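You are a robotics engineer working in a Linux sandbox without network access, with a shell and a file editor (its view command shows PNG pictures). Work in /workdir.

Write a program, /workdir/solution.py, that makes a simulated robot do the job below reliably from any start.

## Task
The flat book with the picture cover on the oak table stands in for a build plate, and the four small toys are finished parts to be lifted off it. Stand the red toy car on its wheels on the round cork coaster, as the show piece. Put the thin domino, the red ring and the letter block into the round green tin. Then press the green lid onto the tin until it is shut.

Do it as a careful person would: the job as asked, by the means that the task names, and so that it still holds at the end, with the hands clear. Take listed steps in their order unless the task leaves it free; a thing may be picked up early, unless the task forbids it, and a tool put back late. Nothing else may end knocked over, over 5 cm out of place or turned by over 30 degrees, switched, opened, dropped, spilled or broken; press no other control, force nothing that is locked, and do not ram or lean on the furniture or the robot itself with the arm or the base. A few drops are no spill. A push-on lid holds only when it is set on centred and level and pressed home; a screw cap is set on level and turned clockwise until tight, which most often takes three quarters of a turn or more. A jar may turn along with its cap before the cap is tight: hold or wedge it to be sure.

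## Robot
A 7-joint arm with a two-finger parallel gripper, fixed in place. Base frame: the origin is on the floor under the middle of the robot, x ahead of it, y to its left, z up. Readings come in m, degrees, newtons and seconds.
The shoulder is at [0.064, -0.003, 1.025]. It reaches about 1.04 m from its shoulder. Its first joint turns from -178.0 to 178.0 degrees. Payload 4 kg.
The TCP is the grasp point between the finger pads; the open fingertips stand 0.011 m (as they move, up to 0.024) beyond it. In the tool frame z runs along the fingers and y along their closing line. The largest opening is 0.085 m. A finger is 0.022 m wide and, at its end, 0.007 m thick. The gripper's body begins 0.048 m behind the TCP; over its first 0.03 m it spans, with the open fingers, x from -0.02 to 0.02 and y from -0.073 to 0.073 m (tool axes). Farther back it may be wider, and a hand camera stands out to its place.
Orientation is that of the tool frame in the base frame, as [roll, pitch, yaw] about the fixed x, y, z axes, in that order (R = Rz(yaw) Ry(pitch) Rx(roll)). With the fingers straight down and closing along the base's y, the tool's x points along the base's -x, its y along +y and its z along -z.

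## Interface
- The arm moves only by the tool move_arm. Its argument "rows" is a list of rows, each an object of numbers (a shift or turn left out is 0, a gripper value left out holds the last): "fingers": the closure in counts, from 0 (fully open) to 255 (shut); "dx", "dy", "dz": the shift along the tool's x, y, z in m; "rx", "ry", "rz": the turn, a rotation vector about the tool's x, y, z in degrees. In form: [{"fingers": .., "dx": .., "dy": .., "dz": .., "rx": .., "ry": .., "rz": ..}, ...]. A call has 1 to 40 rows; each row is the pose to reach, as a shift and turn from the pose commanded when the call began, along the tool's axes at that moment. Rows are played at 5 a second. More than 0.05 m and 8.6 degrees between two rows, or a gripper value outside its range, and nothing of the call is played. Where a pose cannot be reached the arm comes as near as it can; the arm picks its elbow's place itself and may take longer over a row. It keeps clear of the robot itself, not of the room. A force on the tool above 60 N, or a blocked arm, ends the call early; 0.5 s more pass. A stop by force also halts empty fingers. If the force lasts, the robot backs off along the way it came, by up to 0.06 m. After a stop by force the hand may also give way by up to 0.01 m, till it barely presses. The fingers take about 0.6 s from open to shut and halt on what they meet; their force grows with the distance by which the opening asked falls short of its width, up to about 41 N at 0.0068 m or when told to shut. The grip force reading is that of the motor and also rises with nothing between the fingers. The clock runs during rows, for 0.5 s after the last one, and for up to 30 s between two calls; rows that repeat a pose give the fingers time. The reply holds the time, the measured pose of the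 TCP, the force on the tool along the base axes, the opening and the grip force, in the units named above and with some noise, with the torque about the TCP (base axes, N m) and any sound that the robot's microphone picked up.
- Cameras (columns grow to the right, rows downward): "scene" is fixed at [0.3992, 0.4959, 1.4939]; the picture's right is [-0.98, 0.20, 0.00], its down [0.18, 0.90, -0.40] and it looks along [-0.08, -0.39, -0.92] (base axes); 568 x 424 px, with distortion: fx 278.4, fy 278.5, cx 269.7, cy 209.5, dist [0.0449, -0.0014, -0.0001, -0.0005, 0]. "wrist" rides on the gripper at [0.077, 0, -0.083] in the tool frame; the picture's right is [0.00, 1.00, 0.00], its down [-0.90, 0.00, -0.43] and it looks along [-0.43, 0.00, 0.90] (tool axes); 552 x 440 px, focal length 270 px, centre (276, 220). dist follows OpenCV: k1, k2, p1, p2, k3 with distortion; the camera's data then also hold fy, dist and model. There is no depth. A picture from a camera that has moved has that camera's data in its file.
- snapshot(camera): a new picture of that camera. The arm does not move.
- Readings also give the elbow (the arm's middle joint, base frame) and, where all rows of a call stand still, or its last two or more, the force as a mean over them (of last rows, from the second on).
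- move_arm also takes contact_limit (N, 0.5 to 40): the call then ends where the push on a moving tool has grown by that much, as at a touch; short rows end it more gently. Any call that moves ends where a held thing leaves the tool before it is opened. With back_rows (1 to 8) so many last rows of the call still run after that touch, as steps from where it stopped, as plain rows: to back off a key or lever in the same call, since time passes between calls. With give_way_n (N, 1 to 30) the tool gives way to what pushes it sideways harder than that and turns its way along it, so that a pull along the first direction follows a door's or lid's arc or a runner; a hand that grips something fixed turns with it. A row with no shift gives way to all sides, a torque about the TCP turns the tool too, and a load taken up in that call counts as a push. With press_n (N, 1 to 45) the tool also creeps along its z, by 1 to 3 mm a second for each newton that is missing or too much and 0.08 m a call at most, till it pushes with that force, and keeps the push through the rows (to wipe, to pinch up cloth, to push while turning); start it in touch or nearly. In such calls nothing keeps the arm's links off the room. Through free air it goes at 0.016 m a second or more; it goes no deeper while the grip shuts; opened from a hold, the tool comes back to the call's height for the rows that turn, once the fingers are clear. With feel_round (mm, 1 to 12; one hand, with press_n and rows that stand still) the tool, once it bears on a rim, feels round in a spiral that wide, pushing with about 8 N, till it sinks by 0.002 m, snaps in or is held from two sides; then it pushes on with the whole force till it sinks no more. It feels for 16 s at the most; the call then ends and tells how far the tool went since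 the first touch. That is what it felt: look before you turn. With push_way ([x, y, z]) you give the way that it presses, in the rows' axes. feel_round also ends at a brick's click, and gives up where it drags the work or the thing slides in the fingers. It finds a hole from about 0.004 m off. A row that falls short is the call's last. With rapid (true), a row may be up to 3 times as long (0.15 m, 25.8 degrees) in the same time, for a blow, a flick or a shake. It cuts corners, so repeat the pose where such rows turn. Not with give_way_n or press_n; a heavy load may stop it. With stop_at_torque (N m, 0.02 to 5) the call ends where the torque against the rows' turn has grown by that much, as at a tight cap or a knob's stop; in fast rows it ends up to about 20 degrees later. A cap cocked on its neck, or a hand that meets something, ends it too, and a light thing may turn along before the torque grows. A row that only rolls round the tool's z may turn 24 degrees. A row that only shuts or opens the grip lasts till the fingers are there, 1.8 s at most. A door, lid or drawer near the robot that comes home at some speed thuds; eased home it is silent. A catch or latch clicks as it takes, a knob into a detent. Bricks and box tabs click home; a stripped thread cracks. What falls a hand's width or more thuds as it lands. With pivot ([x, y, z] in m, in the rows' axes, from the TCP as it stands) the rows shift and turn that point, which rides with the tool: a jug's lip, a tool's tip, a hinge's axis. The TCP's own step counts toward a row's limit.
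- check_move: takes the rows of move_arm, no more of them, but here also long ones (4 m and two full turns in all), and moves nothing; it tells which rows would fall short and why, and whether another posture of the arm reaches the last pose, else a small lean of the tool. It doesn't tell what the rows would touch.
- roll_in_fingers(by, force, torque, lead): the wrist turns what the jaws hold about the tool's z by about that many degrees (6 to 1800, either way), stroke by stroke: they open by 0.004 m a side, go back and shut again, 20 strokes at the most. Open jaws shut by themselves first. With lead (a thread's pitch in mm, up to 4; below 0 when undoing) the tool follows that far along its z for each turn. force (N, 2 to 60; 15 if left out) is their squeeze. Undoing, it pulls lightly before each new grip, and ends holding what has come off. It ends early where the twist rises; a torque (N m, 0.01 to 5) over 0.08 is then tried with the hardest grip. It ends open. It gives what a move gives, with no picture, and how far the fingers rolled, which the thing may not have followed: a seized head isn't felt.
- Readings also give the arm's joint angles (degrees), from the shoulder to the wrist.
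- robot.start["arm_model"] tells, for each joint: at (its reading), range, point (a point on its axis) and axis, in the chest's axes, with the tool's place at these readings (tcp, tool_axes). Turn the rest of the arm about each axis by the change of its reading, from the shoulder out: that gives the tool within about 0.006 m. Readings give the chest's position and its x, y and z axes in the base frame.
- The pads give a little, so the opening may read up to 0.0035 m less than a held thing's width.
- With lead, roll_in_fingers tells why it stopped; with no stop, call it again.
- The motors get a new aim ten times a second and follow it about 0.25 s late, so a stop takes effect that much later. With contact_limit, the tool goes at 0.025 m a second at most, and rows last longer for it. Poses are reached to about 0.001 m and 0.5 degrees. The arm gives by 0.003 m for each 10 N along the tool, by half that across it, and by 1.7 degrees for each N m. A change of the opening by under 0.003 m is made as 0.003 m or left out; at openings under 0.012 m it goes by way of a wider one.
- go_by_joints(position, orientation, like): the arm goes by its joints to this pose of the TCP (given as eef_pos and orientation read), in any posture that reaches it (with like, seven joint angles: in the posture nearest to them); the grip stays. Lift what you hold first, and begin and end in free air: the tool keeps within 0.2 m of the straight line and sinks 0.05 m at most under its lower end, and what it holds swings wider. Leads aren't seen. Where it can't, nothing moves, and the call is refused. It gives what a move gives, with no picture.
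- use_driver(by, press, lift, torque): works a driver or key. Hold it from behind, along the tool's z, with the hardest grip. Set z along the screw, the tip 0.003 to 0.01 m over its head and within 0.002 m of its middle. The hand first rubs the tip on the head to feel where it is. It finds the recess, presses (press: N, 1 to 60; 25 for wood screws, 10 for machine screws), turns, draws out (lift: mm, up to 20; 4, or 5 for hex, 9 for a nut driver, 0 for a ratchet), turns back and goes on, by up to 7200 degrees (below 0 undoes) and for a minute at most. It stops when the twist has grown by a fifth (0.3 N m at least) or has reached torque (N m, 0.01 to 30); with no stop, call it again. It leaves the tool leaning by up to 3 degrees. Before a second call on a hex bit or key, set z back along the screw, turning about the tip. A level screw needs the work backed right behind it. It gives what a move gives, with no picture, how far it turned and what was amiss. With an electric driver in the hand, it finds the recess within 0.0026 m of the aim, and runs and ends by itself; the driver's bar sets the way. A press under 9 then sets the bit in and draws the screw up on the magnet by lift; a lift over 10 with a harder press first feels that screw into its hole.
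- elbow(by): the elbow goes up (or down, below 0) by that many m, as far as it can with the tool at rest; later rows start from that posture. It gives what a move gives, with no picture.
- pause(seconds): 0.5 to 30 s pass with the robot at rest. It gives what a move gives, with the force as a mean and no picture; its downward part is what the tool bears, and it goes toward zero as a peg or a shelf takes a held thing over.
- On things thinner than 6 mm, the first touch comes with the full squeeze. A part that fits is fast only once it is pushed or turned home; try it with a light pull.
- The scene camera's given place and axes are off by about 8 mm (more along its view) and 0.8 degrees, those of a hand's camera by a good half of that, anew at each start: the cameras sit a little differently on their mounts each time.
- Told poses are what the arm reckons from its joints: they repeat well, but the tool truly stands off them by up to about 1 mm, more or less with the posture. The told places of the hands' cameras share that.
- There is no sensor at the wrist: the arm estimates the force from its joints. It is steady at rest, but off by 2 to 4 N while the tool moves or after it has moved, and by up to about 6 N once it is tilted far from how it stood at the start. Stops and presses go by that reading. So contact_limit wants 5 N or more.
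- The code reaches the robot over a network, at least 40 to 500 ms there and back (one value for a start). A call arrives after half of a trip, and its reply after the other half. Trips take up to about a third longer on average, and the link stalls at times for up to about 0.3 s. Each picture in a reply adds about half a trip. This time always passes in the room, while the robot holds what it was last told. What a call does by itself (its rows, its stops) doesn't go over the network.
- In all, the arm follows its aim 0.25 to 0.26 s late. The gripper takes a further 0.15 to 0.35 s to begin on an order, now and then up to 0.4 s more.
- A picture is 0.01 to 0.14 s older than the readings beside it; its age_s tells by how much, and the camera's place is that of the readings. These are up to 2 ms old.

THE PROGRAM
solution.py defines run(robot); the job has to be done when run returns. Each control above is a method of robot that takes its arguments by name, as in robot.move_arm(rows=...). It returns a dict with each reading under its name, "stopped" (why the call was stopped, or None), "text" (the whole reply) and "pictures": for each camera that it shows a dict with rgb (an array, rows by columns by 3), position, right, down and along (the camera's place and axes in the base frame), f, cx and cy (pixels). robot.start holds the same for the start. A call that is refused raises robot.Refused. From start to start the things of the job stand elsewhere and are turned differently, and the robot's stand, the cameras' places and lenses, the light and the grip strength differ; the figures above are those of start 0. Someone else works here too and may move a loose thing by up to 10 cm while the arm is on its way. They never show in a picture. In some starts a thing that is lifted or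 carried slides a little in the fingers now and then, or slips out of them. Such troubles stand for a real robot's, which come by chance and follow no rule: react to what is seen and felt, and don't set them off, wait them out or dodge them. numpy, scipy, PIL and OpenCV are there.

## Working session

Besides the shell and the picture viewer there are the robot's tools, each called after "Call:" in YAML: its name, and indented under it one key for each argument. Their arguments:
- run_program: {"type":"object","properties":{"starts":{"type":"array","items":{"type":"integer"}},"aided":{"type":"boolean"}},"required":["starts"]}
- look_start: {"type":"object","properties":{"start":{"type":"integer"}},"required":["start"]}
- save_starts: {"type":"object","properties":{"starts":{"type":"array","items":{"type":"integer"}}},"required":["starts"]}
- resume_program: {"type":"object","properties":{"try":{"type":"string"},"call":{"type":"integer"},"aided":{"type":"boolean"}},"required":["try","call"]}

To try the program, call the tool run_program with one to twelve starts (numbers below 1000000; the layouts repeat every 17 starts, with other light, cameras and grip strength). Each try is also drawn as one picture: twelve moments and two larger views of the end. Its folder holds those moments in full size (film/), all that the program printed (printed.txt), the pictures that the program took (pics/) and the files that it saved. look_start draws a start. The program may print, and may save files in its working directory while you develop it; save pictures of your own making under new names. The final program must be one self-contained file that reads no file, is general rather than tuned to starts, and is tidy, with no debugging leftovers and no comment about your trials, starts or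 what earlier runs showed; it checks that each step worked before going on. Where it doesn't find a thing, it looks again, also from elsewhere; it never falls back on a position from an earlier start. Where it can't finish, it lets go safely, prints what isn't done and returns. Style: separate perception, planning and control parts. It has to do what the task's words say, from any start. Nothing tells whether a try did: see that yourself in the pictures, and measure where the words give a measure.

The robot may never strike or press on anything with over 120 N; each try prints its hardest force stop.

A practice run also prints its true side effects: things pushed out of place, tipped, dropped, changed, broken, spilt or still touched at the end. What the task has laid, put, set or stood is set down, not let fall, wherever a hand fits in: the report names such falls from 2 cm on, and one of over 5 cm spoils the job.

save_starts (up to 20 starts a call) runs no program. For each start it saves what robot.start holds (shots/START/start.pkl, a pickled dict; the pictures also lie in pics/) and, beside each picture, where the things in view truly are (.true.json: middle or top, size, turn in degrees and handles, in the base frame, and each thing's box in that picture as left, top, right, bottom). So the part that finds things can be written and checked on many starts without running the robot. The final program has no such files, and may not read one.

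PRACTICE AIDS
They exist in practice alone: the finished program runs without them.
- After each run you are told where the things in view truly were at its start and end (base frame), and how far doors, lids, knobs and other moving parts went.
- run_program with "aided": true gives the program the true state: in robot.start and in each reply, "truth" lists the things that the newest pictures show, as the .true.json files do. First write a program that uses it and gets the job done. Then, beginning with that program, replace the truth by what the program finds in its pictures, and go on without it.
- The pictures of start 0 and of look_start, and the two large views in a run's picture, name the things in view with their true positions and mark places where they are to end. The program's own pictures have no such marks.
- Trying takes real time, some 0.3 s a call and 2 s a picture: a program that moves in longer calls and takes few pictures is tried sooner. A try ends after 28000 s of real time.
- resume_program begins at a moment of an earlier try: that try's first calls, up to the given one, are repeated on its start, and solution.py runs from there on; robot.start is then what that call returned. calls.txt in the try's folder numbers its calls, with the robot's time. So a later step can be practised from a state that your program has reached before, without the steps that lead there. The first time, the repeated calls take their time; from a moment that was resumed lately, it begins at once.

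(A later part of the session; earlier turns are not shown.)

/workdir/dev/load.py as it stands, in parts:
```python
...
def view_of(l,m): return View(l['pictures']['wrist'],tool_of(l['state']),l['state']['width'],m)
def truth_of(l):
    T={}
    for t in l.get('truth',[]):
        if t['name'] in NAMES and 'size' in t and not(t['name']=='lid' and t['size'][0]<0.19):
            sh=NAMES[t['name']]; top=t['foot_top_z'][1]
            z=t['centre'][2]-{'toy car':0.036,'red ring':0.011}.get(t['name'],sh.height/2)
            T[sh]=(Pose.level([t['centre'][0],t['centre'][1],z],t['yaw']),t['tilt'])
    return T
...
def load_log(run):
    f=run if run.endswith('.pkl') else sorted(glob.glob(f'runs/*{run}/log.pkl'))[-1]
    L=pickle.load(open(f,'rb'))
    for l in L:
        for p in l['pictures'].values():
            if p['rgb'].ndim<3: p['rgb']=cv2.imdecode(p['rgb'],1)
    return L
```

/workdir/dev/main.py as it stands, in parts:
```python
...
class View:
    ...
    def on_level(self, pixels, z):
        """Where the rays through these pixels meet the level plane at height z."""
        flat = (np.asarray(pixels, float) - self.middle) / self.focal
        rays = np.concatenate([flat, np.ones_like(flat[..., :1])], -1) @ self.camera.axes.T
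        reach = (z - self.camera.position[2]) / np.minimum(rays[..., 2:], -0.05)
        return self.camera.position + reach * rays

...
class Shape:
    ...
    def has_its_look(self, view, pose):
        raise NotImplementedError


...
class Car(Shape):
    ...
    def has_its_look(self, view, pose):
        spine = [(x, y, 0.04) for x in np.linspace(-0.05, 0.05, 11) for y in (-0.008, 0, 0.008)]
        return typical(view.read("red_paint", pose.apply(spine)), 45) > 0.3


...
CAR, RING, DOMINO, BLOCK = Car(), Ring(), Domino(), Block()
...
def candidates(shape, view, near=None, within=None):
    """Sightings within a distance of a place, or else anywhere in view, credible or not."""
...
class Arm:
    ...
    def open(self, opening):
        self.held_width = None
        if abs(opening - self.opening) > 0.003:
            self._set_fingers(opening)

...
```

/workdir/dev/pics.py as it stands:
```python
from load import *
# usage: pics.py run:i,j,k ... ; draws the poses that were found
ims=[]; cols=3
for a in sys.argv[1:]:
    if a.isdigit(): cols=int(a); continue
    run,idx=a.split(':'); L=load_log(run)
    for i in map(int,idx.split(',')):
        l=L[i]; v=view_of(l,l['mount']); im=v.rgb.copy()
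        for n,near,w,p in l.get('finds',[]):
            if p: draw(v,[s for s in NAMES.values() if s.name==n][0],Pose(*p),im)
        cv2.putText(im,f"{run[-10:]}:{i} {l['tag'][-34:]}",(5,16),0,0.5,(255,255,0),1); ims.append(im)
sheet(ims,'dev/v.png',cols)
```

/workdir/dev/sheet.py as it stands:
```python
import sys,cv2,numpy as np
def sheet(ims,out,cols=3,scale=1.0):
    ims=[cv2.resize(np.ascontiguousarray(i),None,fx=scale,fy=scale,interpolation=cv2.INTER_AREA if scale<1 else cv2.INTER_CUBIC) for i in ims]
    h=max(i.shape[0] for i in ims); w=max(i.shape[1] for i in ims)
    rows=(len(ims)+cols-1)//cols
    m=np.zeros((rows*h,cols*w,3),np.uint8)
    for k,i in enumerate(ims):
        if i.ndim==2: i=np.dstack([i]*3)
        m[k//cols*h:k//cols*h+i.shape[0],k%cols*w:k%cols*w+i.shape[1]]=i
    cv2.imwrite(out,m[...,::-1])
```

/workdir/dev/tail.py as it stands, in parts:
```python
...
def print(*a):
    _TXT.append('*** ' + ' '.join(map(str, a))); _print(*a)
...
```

Call:
run_program:
  starts: [51,53,55,57]
  aided: true

```text
start 51: the program ran to its end; ended at 422 s after 255 calls; force stops 0; side effects: none; picture: runs/023_start51/film.png
truly, at the start (base frame, m): toy car middle [0.43, 0.225, 0.811], turned 90.0 degrees; coaster middle [0.432, 0.455, 0.763], turned 23.0 degrees; red ring middle [0.525, 0.31, 0.786], turned 90.0 degrees; games tin middle [0.417, -0.192, 0.802], turned 161.0 degrees; letter block middle [0.525, 0.19, 0.792], turned 90.0 degrees; domino middle [0.43, 0.335, 0.779], turned 90.0 degrees; front axle of the toy car middle [0.43, 0.261, 0.791], turned to -0.0 degrees (shut 0.0, open 360.0); rear axle of the toy car middle [0.43, 0.189, 0.791], turned to -0.0 degrees (shut 0.0, open 360.0); book middle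 [0.48, 0.26, 0.767], turned 90.0 degrees; remote power key middle [0.65, 0.572, 0.784], slid to -0.0 (shut 0.0, open 0.002)
truly, at the end (base frame, m): toy car middle [0.432, 0.453, 0.802], turned 51.0 degrees; coaster middle [0.432, 0.455, 0.763], turned 23.0 degrees; games tin middle [0.418, -0.193, 0.802], turned 161.0 degrees; book middle [0.48, 0.26, 0.767], turned 90.0 degrees; lid middle [0.418, -0.193, 0.848], turned 49.0 degrees; teaspoon middle [0.69, -0.14, 0.767], turned 170.0 degrees
truly, parts that move: front axle of the toy car turns from 0 (shut) to 360 (open) degrees: -0 at the start, -0 to 101.9 on the way, 98.9 at the end; rear axle of the toy car turns from 0 (shut) to 360 (open) degrees: -0 at the start, -71.4 to 0.8 on the way, -71.4 at the end; remote power key slides from 0 (shut) to 2 (open) mm: -0 at the start, -0 to -0 on the way, -0 at the end; remote louder key slides from 0 (shut) to 2 (open) mm: -0 at the start, -0 to -0 on the way, -0 at the end; right table drawer slides from 0 (shut) to 330 (open) mm: 0 at the start, 0 to 0 on the way, 0 at the end; left table drawer slides from 0 (shut) to 330 (open) mm: 0 at the start, 0 to 0 on the way, 0 at the end
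DROP toy car [0.364 0.372 0.815]
Setback: let go for practice.
DROP domino [0.44  0.132 0.866]
Setback: let go for practice.
DROP red ring [0.484 0.137 0.867]
Setback: let go for practice.
DROP letter block [0.503 0.127 0.863]
Setback: let go for practice.
DROP lid [ 0.555 -0.078  0.866]
Setback: let go for practice.
Done: the car stands on the coaster, and the toys are in the shut tin.

start 53: the program ran to its end; ended at 196 s after 126 calls; force stops 0; side effects: toy car was dropped, not set down; toy car was let fall 5 cm into its place; picture: runs/023_start53/film.png
truly, at the start (base frame, m): toy car middle [0.48, 0.225, 0.811], turned 90.0 degrees; coaster middle [0.526, 0.604, 0.763], turned -99.0 degrees; red ring middle [0.575, 0.31, 0.786], turned 90.0 degrees; games tin middle [0.47, -0.155, 0.802], turned -29.0 degrees; letter block middle [0.575, 0.19, 0.792], turned 90.0 degrees; domino middle [0.48, 0.335, 0.779], turned 90.0 degrees; rear axle of the toy car middle [0.48, 0.189, 0.791], turned to -0.0 degrees (shut 0.0, open 360.0); front axle of the toy car middle [0.48, 0.261, 0.791], turned to -0.0 degrees (shut 0.0, open 360.0); book middle [0.53, 0.26, 0.767], turned 90.0 degrees; teaspoon middle [0.74, -0.14, 0.767], turned 170.0 degrees; lid middle [0.77, 0.06, 0.777], turned 90.0 degrees
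truly, at the end (base frame, m): toy car middle [0.453, 0.388, 0.803], turned 38.0 degrees; coaster middle [0.526, 0.604, 0.763], turned -99.0 degrees; red ring middle [0.575, 0.31, 0.786], turned 90.0 degrees; games tin middle [0.47, -0.155, 0.802], turned -29.0 degrees; letter block middle [0.575, 0.19, 0.792], turned 90.0 degrees; domino middle [0.48, 0.335, 0.779], turned 90.0 degrees; book middle [0.53, 0.26, 0.767], turned 90.0 degrees; lid middle [0.77, 0.06, 0.777], turned 90.0 degrees; rear axle of the toy car middle [0.428, 0.362, 0.784], turned to -46.2 degrees (shut 0.0, open 360.0); front axle of the toy car middle [0.485, 0.406, 0.784], turned to 47.2 degrees (shut 0.0, open 360.0)
truly, parts that move: rear axle of the toy car turns from 0 (shut) to 360 (open) degrees: -0 at the start, -46.2 to 0.1 on the way, -46.2 at the end; front axle of the toy car turns from 0 (shut) to 360 (open) degrees: -0 at the start, -0 to 47.2 on the way, 47.2 at the end; remote power key slides from 0 (shut) to 2 (open) mm: -0 at the start, -0 to -0 on the way, -0 at the end; remote louder key slides from 0 (shut) to 2 (open) mm: -0 at the start, -0 to -0 on the way, -0 at the end; remote channel key slides from 0 (shut) to 2 (open) mm: -0 at the start, -0 to -0 on the way, -0 at the end; right table drawer slides from 0 (shut) to 330 (open) mm: 0 at the start, 0 to 0 on the way, 0 at the end; left table drawer slides from 0 (shut) to 330 (open) mm: 0 at the start, 0 to 0 on the way, 0 at the end; remote quieter key slides from 0 (shut) to 2 (open) mm: -0 at the start, -0 to -0 on the way, -0 at the end
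DROP toy car [0.468 0.383 0.825]
Setback: let go for practice.
Setback: the toy car can't be made out from close by.
Setback: the toy car can't be made out from close by.
Setback: the toy car can't be made out from close by.
Not done: standing the car on the coaster; putting the domino into the tin; putting the red ring into the tin; putting the letter block into the tin; shutting the tin.
The toy car slipped from the fingers and lies where it fell.

start 55: the program ran to its end; ended at 361 s after 221 calls; force stops 0; side effects: toy car tipped; toy car on the floor; toy car was dropped, not set down; picture: runs/023_start55/film.png
truly, at the start (base frame, m): toy car middle [0.43, 0.175, 0.811], turned 90.0 degrees; coaster middle [0.369, 0.448, 0.763], turned -171.0 degrees; red ring middle [0.525, 0.26, 0.786], turned 90.0 degrees; games tin middle [0.407, -0.068, 0.802], turned 105.0 degrees; letter block middle [0.525, 0.14, 0.792], turned 90.0 degrees; domino middle [0.43, 0.285, 0.779], turned 90.0 degrees; rear axle of the toy car middle [0.43, 0.139, 0.791], turned to -0.0 degrees (shut 0.0, open 360.0)
truly, at the end (base frame, m): toy car middle [-0.107, 0.746, 0.026], turned 56.0 degrees; coaster middle [0.369, 0.448, 0.763], turned -171.0 degrees; red ring middle [0.525, 0.26, 0.786], turned 90.0 degrees; games tin middle [0.407, -0.068, 0.802], turned 105.0 degrees; letter block middle [0.525, 0.14, 0.792], turned 90.0 degrees; domino middle [0.43, 0.285, 0.779], turned 90.0 degrees; book middle [0.48, 0.21, 0.767], turned 90.0 degrees; lid middle [0.72, 0.01, 0.777], turned 90.0 degrees
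truly, parts that move: rear axle of the toy car turns from 0 (shut) to 360 (open) degrees: -0 at the start, -0 to 0.1 on the way, 0 at the end; front axle of the toy car turns from 0 (shut) to 360 (open) degrees: -0 at the start, -0 to 0.4 on the way, 0.4 at the end; remote power key slides from 0 (shut) to 2 (open) mm: -0 at the start, -0 to -0 on the way, -0 at the end; remote louder key slides from 0 (shut) to 2 (open) mm: -0 at the start, -0 to -0 on the way, -0 at the end; right table drawer slides from 0 (shut) to 330 (open) mm: 0 at the start, 0 to 0 on the way, 0 at the end; left table drawer slides from 0 (shut) to 330 (open) mm: 0 at the start, 0 to 0 on the way, 0 at the end; remote channel key slides from 0 (shut) to 2 (open) mm: -0 at the start, -0 to -0 on the way, -0 at the end; remote quieter key slides from 0 (shut) to 2 (open) mm: -0 at the start, -0 to -0 on the way, -0 at the end
Setback: the toy car has moved.
DROP toy car [0.387 0.24  0.825]
Setback: let go for practice.
Setback: the toy car is nowhere to be seen.
Setback: the toy car is nowhere to be seen.
Setback: the toy car is nowhere to be seen.
Setback: the toy car is nowhere to be seen.
Setback: the toy car is nowhere to be seen.
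Not done: standing the car on the coaster; putting the domino into the tin; putting the red ring into the tin; putting the letter block into the tin; shutting the tin.
The toy car slipped from the fingers and lies where it fell.

start 57: the program ran to its end; ended at 449 s after 259 calls; force stops 0; side effects: none; picture: runs/023_start57/film.png
truly, at the start (base frame, m): toy car middle [0.38, 0.275, 0.811], turned 90.0 degrees; coaster middle [0.332, 0.639, 0.763], turned -112.0 degrees; red ring middle [0.475, 0.36, 0.786], turned 90.0 degrees; games tin middle [0.362, -0.132, 0.802], turned -102.0 degrees; letter block middle [0.475, 0.24, 0.792], turned 90.0 degrees; domino middle [0.38, 0.385, 0.779], turned 90.0 degrees; front axle of the toy car middle [0.38, 0.311, 0.791], turned to -0.0 degrees (shut 0.0, open 360.0); rear axle of the toy car middle [0.38, 0.239, 0.791], turned to -0.0 degrees (shut 0.0, open 360.0); book middle [0.43, 0.31, 0.767], turned 90.0 degrees
truly, at the end (base frame, m): toy car middle [0.332, 0.639, 0.802], turned 67.0 degrees; coaster middle [0.332, 0.639, 0.763], turned -112.0 degrees; games tin middle [0.363, -0.133, 0.802], turned -102.0 degrees; book middle [0.432, 0.307, 0.767], turned 91.0 degrees; teaspoon middle [0.64, -0.09, 0.767], turned 170.0 degrees; lid middle [0.363, -0.133, 0.848], turned 46.0 degrees; tumbler middle [0.87, 0.07, 0.806], turned -90.0 degrees
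truly, parts that move: front axle of the toy car turns from 0 (shut) to 360 (open) degrees: -0 at the start, -0 to 62.6 on the way, 62.3 at the end; rear axle of the toy car turns from 0 (shut) to 360 (open) degrees: -0 at the start, -0 to 29.4 on the way, 28.9 at the end; kettle switch turns from 0 (shut) to 14 (open) degrees: 0 at the start, 0 to 0 on the way, 0 at the end; remote power key slides from 0 (shut) to 2 (open) mm: -0 at the start, -0 to -0 on the way, -0 at the end; remote louder key slides from 0 (shut) to 2 (open) mm: -0 at the start, -0 to -0 on the way, -0 at the end; left table drawer slides from 0 (shut) to 330 (open) mm: 0 at the start, 0 to 0 on the way, 0 at the end
DROP toy car [0.313 0.465 0.826]
Setback: let go for practice.
Setback: the thing slipped out of the fingers.
DROP red ring [0.428 0.178 0.867]
Setback: let go for practice.
DROP letter block [0.458 0.188 0.864]
Setback: let go for practice.
DROP lid [ 0.476 -0.044  0.865]
Setback: let go for practice.
Done: the car stands on the coaster, and the toys are in the shut tin.
```

```bash
cd /workdir && sed -n '/DROP/,$p' runs/023_start53/log.txt | grep -v '^ *[0-9]' | head -40 | cut -c1-170; python dev/pics.py 023_start53:9,10,11,12,13,14
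```

```text
*** DROP toy car [0.468 0.383 0.825]
*** Setback: let go for practice.
PIC 10 car_is_standing>locate:car>look_from
   find toy car None TRUE [0.453, 0.388, 0.767] 38.0 17 (0.3s)
PIC 11 car_is_standing>locate:car>look_from
   find toy car None TRUE [0.453, 0.388, 0.767] 38.0 17 (0.4s)
PIC 12 car_is_standing>locate:car>look_from
   find toy car None TRUE [0.453, 0.388, 0.767] 38.0 17 (0.4s)
PIC 13 car_is_standing>locate:car>look_from
   find toy car [0.4555, 0.3838, 0.7645] yaw -140.5 tilt 0.0 err [2.5, -4.2, -2.5] tyaw 38.0 ttilt 17 (0.6s)
   find coaster None TRUE [0.526, 0.604, 0.76] -99.0 0 (0.2s)
PIC 14 car_is_standing>locate:coaster>look_from
   find coaster [0.5265, 0.6042, 0.7599] yaw -0.3 tilt 0.0 err [0.5, 0.2, -0.1] tyaw -99.0 ttilt 0 (0.1s)
PIC 15 stand_car>pick:car>measure:car>locate:car>look_from
   find toy car [0.4546, 0.3842, 0.7682] yaw -141.0 tilt 0.0 err [1.6, -3.8, 1.2] tyaw 38.0 ttilt 17 (0.3s)
PIC 16 stand_car>pick:car>measure:car
   find toy car None TRUE [0.453, 0.388, 0.767] 38.0 17 (0.2s)
   fit2 toy car None UNREFINED TRUE [0.453, 0.388, 0.767] 38.0 17
PIC 17 stand_car>pick:car>measure:car>locate:car>look_from
   find toy car [0.4545, 0.3844, 0.7677] yaw -140.9 tilt 0.0 err [1.5, -3.6, 0.7] tyaw 38.0 ttilt 17 (0.3s)
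PIC 18 stand_car>pick:car>measure:car
   find toy car None TRUE [0.453, 0.388, 0.767] 38.0 17 (0.3s)
   fit2 toy car None UNREFINED TRUE [0.453, 0.388, 0.767] 38.0 17
PIC 19 stand_car>pick:car>measure:car>locate:car>look_from
   find toy car [0.4547, 0.3843, 0.7679] yaw -141.0 tilt 0.0 err [1.7, -3.7, 0.9] tyaw 38.0 ttilt 17 (0.3s)
PIC 20 stand_car>pick:car>measure:car
   find toy car None TRUE [0.453, 0.388, 0.767] 38.0 17 (0.2s)
   fit2 toy car None UNREFINED TRUE [0.453, 0.388, 0.767] 38.0 17
PIC 21 stand_car>pick:car>measure:car>locate:car>look_from
   find toy car [0.4547, 0.3841, 0.7679] yaw -141.1 tilt 0.0 err [1.7, -3.9, 0.9] tyaw 38.0 ttilt 17 (0.3s)
PIC 22 stand_car>pick:car>measure:car
   find toy car None TRUE [0.453, 0.388, 0.767] 38.0 17 (0.3s)
   fit2 toy car None UNREFINED TRUE [0.453, 0.388, 0.767] 38.0 17
*** Setback: the toy car can't be made out from close by.
PIC 23 car_is_standing>locate:car>look_from
   find toy car [0.455, 0.3841, 0.7677] yaw -141.1 tilt 0.0 err [2.0, -3.9, 0.7] tyaw 38.0 ttilt 17 (0.3s)
   find coaster None TRUE [0.526, 0.604, 0.76] -99.0 0 (0.1s)
PIC 24 car_is_standing>locate:coaster>look_from
   find coaster [0.5267, 0.6042, 0.7599] yaw -2.3 tilt 0.0 err [0.7, 0.2, -0.1] tyaw -99.0 ttilt 0 (0.1s)
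PIC 25 stand_car>pick:car>measure:car>locate:car>look_from
```

View /workdir/dev/v.png

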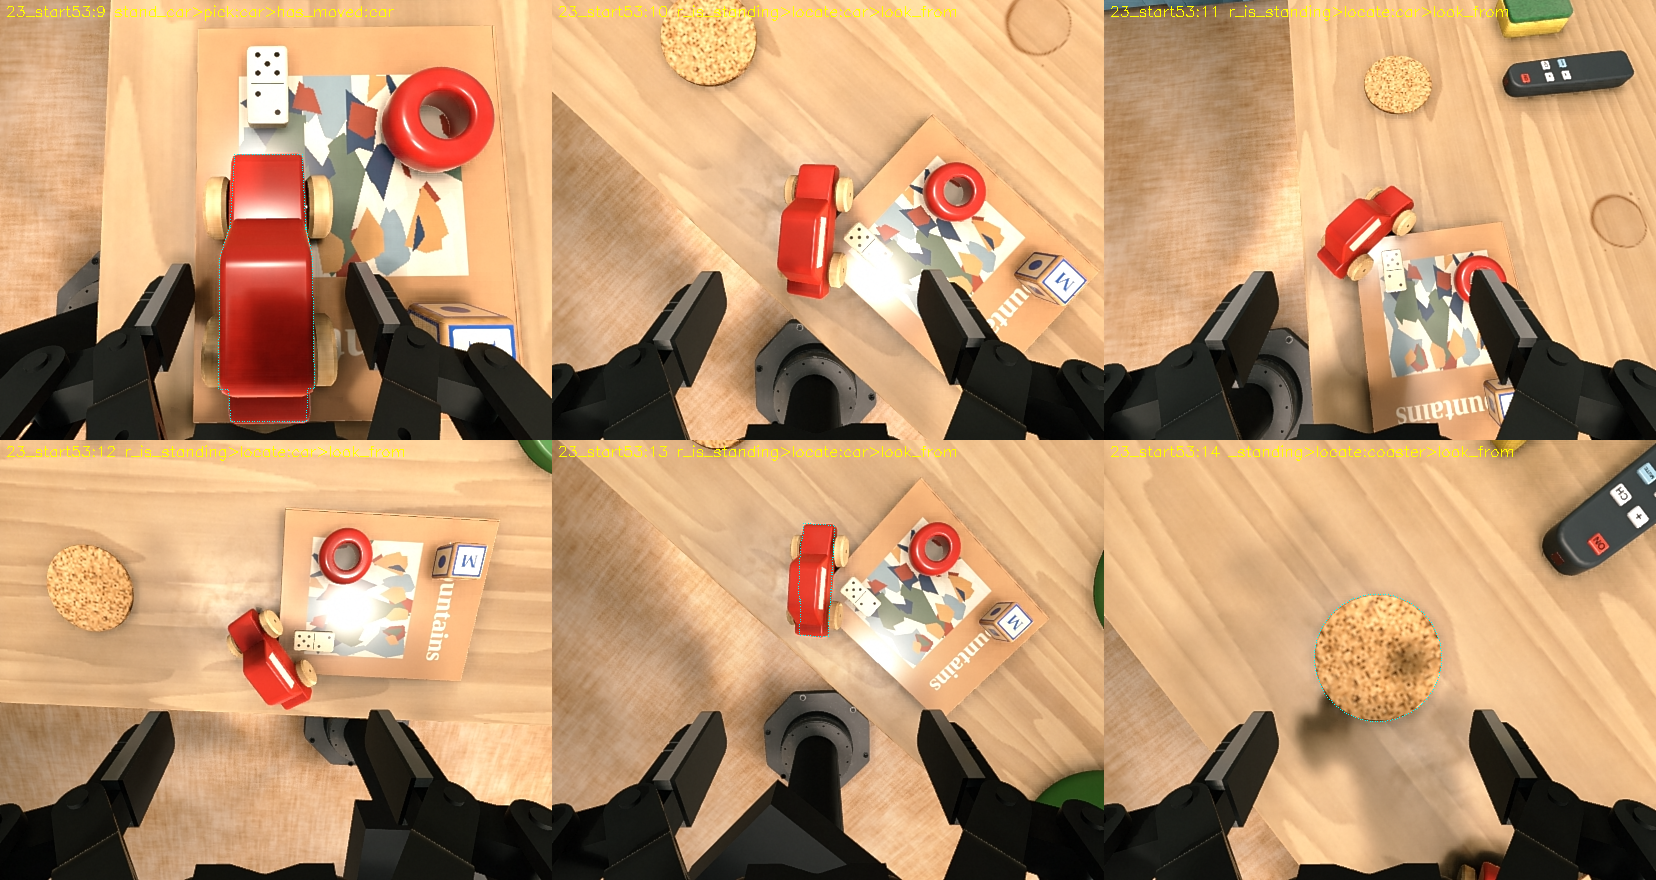

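View /workdir/runs/023_start55/film.png

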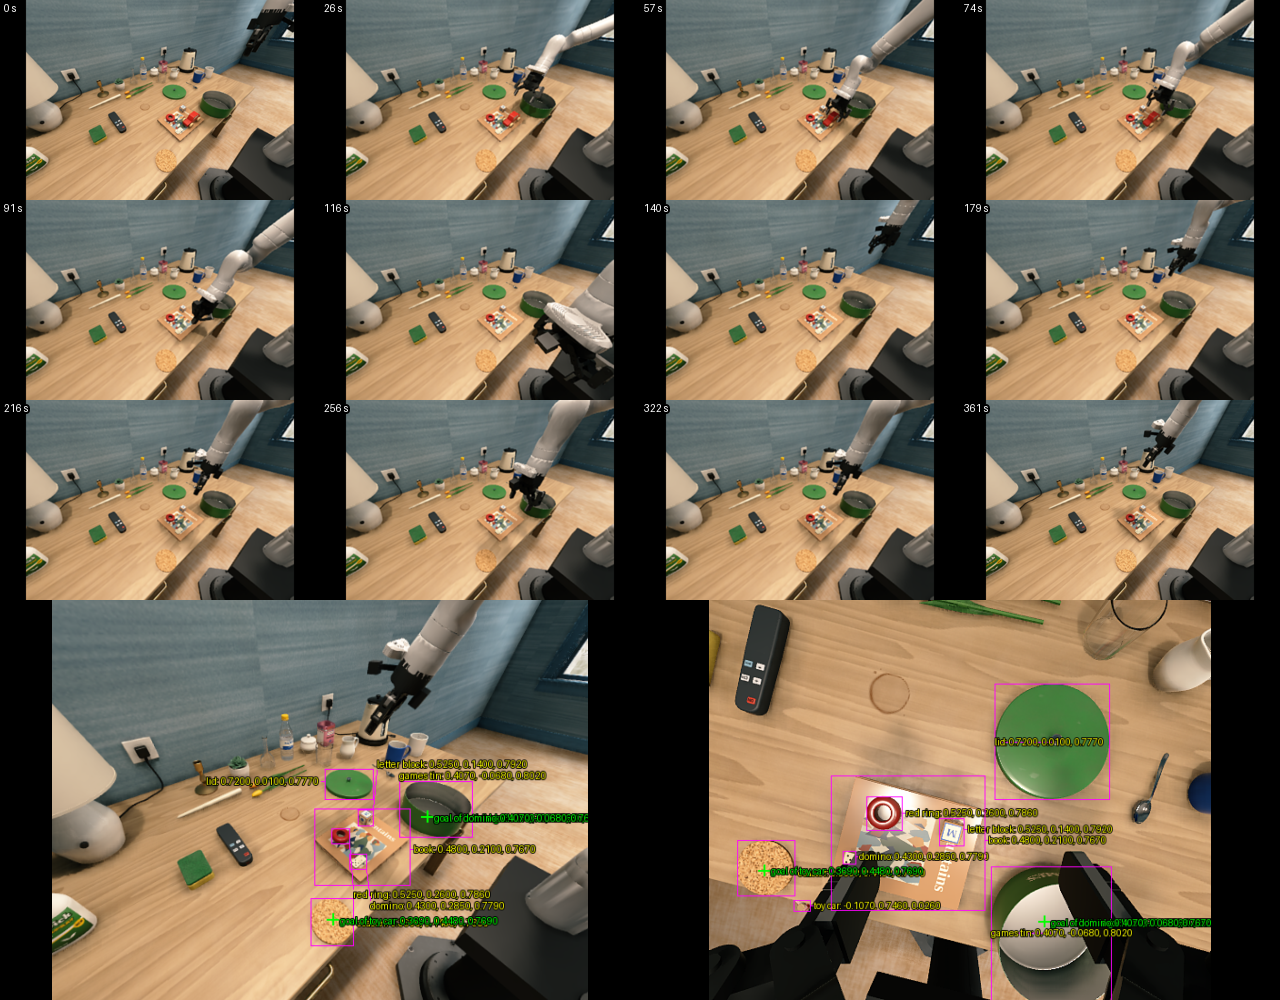

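```bash
cd /workdir && cat > dev/t13.py <<'EOF'
from load import *
L=load_log('023_start53'); v=view_of(L[12],L[12]['mount'])
print('table edge',v.on_level([[30,253],[250,272],[480,292]],0.76).round(3),' book x 0.53')
import re
for f in sorted(glob.glob('runs/022_*/log.txt')):
    L=load_log(f.split('/')[1]); b=[t for l in L for t in l['truth'] if t['name']=='book'][0]['centre']
    P=[eval(re.search(r'p=(\[.*?\])',x).group(1)) for x in open(f) if 'stand_car>approach:coaster>travel' in x]
    print(f[5:16],'book x',b[0],'least x of carried car',min(p[0] for p in P))
EOF
python dev/t13.py; for r in 51 57; do sed -n '/DROP/,$p' runs/023_start$r/log.txt | grep -A3 -E 'DROP|slipped' | grep -E 'DROP|slipped' ; grep -E 'find .*(ttilt [1-9]|None TRUE.* [1-9][0-9]* \()' runs/023_start$r/log.txt | cut -c1-150; done
```

```text
table edge [[0.388 0.703 0.76 ]
 [0.374 0.41  0.76 ]
 [0.358 0.087 0.76 ]]  book x 0.53
022_start34 book x 0.48 least x of carried car 0.3584
022_start36 book x 0.53 least x of carried car 0.4517
022_start37 book x 0.48 least x of carried car 0.3528
022_start38 book x 0.48 least x of carried car 0.3025
022_start39 book x 0.53 least x of carried car 0.4801
022_start40 book x 0.43 least x of carried car 0.2858
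022_start41 book x 0.43 least x of carried car 0.2725
022_start42 book x 0.48 least x of carried car 0.4299
022_start43 book x 0.48 least x of carried car 0.4309
022_start45 book x 0.53 least x of carried car 0.4368
022_start48 book x 0.53 least x of carried car 0.4791
022_start50 book x 0.53 least x of carried car 0.4802
*** DROP toy car [0.364 0.372 0.815]
*** DROP domino [0.44  0.132 0.866]
*** DROP red ring [0.484 0.137 0.867]
*** DROP letter block [0.503 0.127 0.863]
*** DROP lid [ 0.555 -0.078  0.866]
   find domino [0.4386, 0.1293, 0.7638] yaw 20.1 tilt 0.0 err [0.6, 0.3, -5.2] tyaw 22.0 ttilt 26 (0.6s)
   find domino [0.4384, 0.129, 0.7631] yaw 20.2 tilt 0.0 err [0.4, 0.0, -5.9] tyaw 22.0 ttilt 26 (0.5s)
   find red ring [0.4821, 0.1272, 0.7679] yaw -2.6 tilt 0.0 err [-0.9, 0.2, -1.1] tyaw 55.0 ttilt 21 (0.0s)
   find red ring [0.4822, 0.1268, 0.769] yaw -1.7 tilt 0.0 err [-0.8, -0.2, 0.0] tyaw 55.0 ttilt 21 (0.0s)
   find red ring [0.48, 0.1266, 0.7633] yaw 8.3 tilt 0.0 err [-3.0, -0.4, -5.7] tyaw 55.0 ttilt 21 (0.0s)
   find red ring None TRUE [0.483, 0.127, 0.769] 55.0 21 (0.0s)
   find letter block [0.5226, 0.0316, 0.7593] yaw 14.0 tilt 0.0 err [-0.4, 0.6, -0.7] tyaw -76.0 ttilt 90 (0.3s)
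   find letter block [0.5211, 0.0301, 0.7843] yaw 13.9 tilt 0.0 err [-1.9, -0.9, 24.3] tyaw -76.0 ttilt 90 (0.3s)
   find letter block [0.5222, 0.0316, 0.759] yaw 14.2 tilt 0.0 err [-0.8, 0.6, -1.0] tyaw -76.0 ttilt 90 (0.2s)
   find letter block [0.5222, 0.0312, 0.7597] yaw 14.2 tilt 0.0 err [-0.8, 0.2, -0.3] tyaw -76.0 ttilt 90 (0.2s)
   find letter block [0.3785, -0.215, 0.7641] yaw 32.3 tilt 0.0 err [-0.5, 0.0, 0.1] tyaw -58.0 ttilt 90 (0.3s)
   find lid [0.5267, -0.1014, 0.8076] yaw -1.7 tilt 11.6 err [-22.3, -17.4, 4.6] tyaw 75.0 ttilt 27 (0.2s)
   find lid [0.5432, -0.0885, 0.8043] yaw -6.4 tilt 26.1 err [-5.8, -4.5, 1.3] tyaw 75.0 ttilt 27 (0.2s)
   find lid [0.543, -0.0877, 0.8063] yaw -11.5 tilt 26.8 err [-6.0, -3.7, 3.3] tyaw 75.0 ttilt 27 (0.2s)
   find lid [0.543, -0.0884, 0.8057] yaw 4.4 tilt 25.8 err [-6.0, -4.4, 2.7] tyaw 75.0 ttilt 27 (0.3s)
*** DROP toy car [0.313 0.465 0.826]
*** Setback: the thing slipped out of the fingers.
*** DROP red ring [0.428 0.178 0.867]
*** DROP letter block [0.458 0.188 0.864]
*** DROP lid [ 0.476 -0.044  0.865]
   find red ring [0.4206, 0.1698, 0.7665] yaw 1.1 tilt 0.0 err [-0.4, -0.2, -1.5] tyaw 30.0 ttilt 18 (0.1s)
   find red ring [0.4206, 0.1695, 0.7673] yaw -0.1 tilt 0.0 err [-0.4, -0.5, -0.7] tyaw 30.0 ttilt 18 (0.1s)
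   find red ring [0.419, 0.1695, 0.7641] yaw 0.4 tilt 0.0 err [-2.0, -0.5, -3.9] tyaw 30.0 ttilt 18 (0.0s)
   find red ring None TRUE [0.421, 0.17, 0.768] 30.0 18 (0.1s)
   find letter block [0.4808, 0.137, 0.7608] yaw 1.0 tilt 0.0 err [-0.2, -0.0, 0.8] tyaw 11.0 ttilt 90 (0.2s)
   find letter block [0.481, 0.137, 0.7603] yaw 1.0 tilt 0.0 err [-0.0, -0.0, 0.3] tyaw 11.0 ttilt 90 (0.2s)
   find letter block [0.4809, 0.1368, 0.7602] yaw 1.1 tilt 0.0 err [-0.1, -0.2, 0.2] tyaw 11.0 ttilt 90 (0.1s)
   find letter block [0.4805, 0.137, 0.7598] yaw 0.9 tilt 0.0 err [-0.5, -0.0, -0.2] tyaw 11.0 ttilt 90 (0.2s)
   find letter block [0.3268, -0.1588, 0.7657] yaw 36.3 tilt 0.0 err [0.8, 0.2, 1.7] tyaw -128.0 ttilt 90 (0.3s)
   find lid [0.4483, -0.0718, 0.8145] yaw 0.4 tilt 8.6 err [-21.7, -21.8, 6.5] tyaw 70.0 ttilt 30 (0.2s)
   find lid [0.451, -0.0746, 0.8105] yaw -0.3 tilt 25.7 err [-19.0, -24.6, 2.5] tyaw 70.0 ttilt 30 (0.2s)
   find lid [0.463, -0.0555, 0.8107] yaw -4.9 tilt 29.6 err [-8.0, -5.5, 2.7] tyaw 70.0 ttilt 30 (0.2s)
   find lid [0.4548, -0.0723, 0.812] yaw -4.2 tilt 18.1 err [-16.2, -22.3, 4.0] tyaw 70.0 ttilt 30 (0.2s)
   find lid [0.4595, -0.0806, 0.8121] yaw -2.5 tilt 24.9 err [-11.5, -30.6, 4.1] tyaw 70.0 ttilt 30 (0.2s)
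   find lid [0.4633, -0.0549, 0.8097] yaw 2.0 tilt 29.3 err [-7.7, -4.9, 1.7] tyaw 70.0 ttilt 30 (0.2s)
   find lid [0.4637, -0.0546, 0.8108] yaw -9.9 tilt 29.9 err [-7.3, -4.6, 2.8] tyaw 70.0 ttilt 30 (0.3s)
   find lid [0.4638, -0.0552, 0.8107] yaw -19.2 tilt 28.8 err [-7.2, -5.2, 2.7] tyaw 70.0 ttilt 30 (0.3s)
```

```bash
cd /workdir && cat > dev/t14.py <<'EOF'
from load import *
for run in ('023_start51','022_start36','022_start39','022_start41','022_start45','022_start50'):
  for i,l in enumerate(load_log(run)):
    T=truth_of(l)
    for n,near,w,p in l.get('finds',[]):
        if n=='letter block' and p and BLOCK in T and p[0][2]-T[BLOCK][0].position[2]>0.01 and 'survey' not in l['tag']:
            v=view_of(l,l['mount']); print(run,i,l['tag'])
            for s in candidates(BLOCK,v,near,w): print('   ',((s.pose.position-T[BLOCK][0].position)*1000).round(1),round(s.support,2),round(s.seen,2),BLOCK.has_its_look(v,s.pose))
EOF
python dev/t14.py; cat dev/bench.py
```

```text
023_start51 44 stow:block>pick:block>measure:block>locate:block>look_from
    [-1.9 -0.9 24.3] 0.69 1.0 True
    [-36.  -27.8  12.7] 0.28 1.0 False
    [-85.1 195.7   3.4] 0.31 0.87 False
022_start36 28 is_stowed:block>locate:block>look_from
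    [-0.9  1.2 23.1] 0.85 1.0 True
    [-94.6  52.3   6.4] 0.38 0.67 False
    [22.5 53.4  7.3] 0.29 1.0 False
022_start39 32 is_stowed:block>locate:block>look_from
    [ 0.5 -0.5 23.7] 0.76 1.0 True
    [-99.   67.   -1.1] 0.38 0.93 False
    [-83.3  92.3   7.1] 0.38 0.53 False
022_start41 29 is_stowed:block>locate:block>look_from
    [ 0.9 -0.5 13.7] 0.79 1.0 True
    [-26.2 -13.8 -13.3] 0.43 1.0 False
    [184.   75.5  -8.4] 0.32 1.0 False
022_start45 31 is_stowed:block>locate:block>look_from
    [ 0.5 -2.8 14.1] 0.7 1.0 True
    [11.6 58.8  3.8] 0.32 1.0 False
    [-99.2  47.2   8.6] 0.39 1.0 False
022_start50 32 is_stowed:block>locate:block>look_from
    [ 0.2  1.9 12.2] 0.76 1.0 True
    [-20.6 -18.2  16.7] 0.36 1.0 True
    [26.9 57.7 -0.4] 0.29 1.0 False
from load import *
from multiprocessing import Pool
import main
# usage: bench.py shapes [logs...]; runs the search over whole pictures and compares with the truth
M=pickle.load(open('dev/mounts.pkl','rb'))
sel=sys.argv[1].split(','); LOGS=sys.argv[2:] or sorted(M)
def work(f):
    L=load_log(f); out=[]; last={}
    for i,l in enumerate(L):
        if 'wrist' not in l['pictures']: continue
        m=M[f] if f in M else L[-1]['mount']; T=truth_of(l); last.update(T)
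        for n,sh in NAMES.items():
            if not any(s in n for s in sel): continue
            v=view_of(l,m); tool=tool_of(l['state'])
            for o,(p,_) in T.items():
                held=o in HOLDS and l['state']['finger_force']>10 and abs(l['state']['width']-HOLDS[o].width)<0.004 and np.linalg.norm(p.position-tool.position)<0.07
                if held and o is sh: v=None; break
                if held or (o is CAR and sh is COASTER): v.hide(p.apply(o.envelope))
            if v is None: continue
            near,within=v.field()
            if sh is DOMINO and within>0.35: continue
            C=[s for s in main.candidates(sh,v,near,within)]
            p=last[sh][0] if sh in last else None
            per={CAR:180,DOMINO:180,BLOCK:90}.get(sh,1)
            rec=[(s.support,s.seen,bool(sh.has_its_look(v,s.pose)),outline_shows(sh,s) and bool(sh.has_its_look(v,s.pose)),p is not None and level_distance(s.pose.position,p.position)<(0.025 if sh not in(TIN,LID) else 0.012),None if p is None else np.r_[(s.pose.position-p.position)*1000,wrapped(s.pose.yaw-p.yaw,per)],(s.pose.position,s.pose.axes)) for s in C]
            vis=sh in T and outline_edges(sh,p,v,2)[3]>sh.least_seen+0.15 and level_distance(p.position,near)<within and not(sh is TIN and LID in T and T[LID][0].position[2]>0.8)
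            out.append((n,f,i,l['tag'],vis,rec))
    return out
if __name__=='__main__':
    R=sum(Pool(2).map(work,LOGS),[]); pickle.dump(R,open('dev/res.pkl','wb'))
    for n in NAMES:
        r=[x for x in R if x[0]==n]
        if not r: continue
        TP,FP,FN=[],[],[]
        for _,f,i,tag,vis,rec in r:
            cr=[c for c in rec if c[3]]; best=max(cr,key=lambda c:c[0]*c[1]**0.3,default=None)
            key=f.replace('runs/','').replace('/log.pkl','')+':'+str(i)
            if best and best[4]: TP.append((best,key))
            elif best: FP.append(f'{key}({best[0]:.2f},{best[1]:.2f})')
            elif vis:
                t=[c for c in rec if c[4]]; t=max(t,key=lambda c:c[0]) if t else None
                FN.append(key+(f"({t[0]:.2f}{'' if t[2] else 'L'})" if t else ''))
        e=np.array([b[5] for b,_ in TP]); xy=np.hypot(e[:,0],e[:,1])
        print(f'== {n}: TP {len(TP)} FP {len(FP)} FN {len(FN)} | xy med/p95 {np.median(xy):.1f}/{np.percentile(xy,95):.1f} z p5/50/95 {np.percentile(e[:,2],[5,50,95]).round(1)} yaw p95 {np.percentile(abs(e[:,3]),95):.1f} support p2/10 {np.percentile([b[0] for b,_ in TP],[2,10]).round(2)}')
        print('  FP',' '.join(FP[:14])); print('  FN',' '.join(FN[:22]))
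        print('  big',' '.join(f'{k}({b[5].round(0).astype(int).tolist()})' for b,k in TP if np.hypot(*b[5][:2])>6 or abs(b[5][2])>10)[:400])
```

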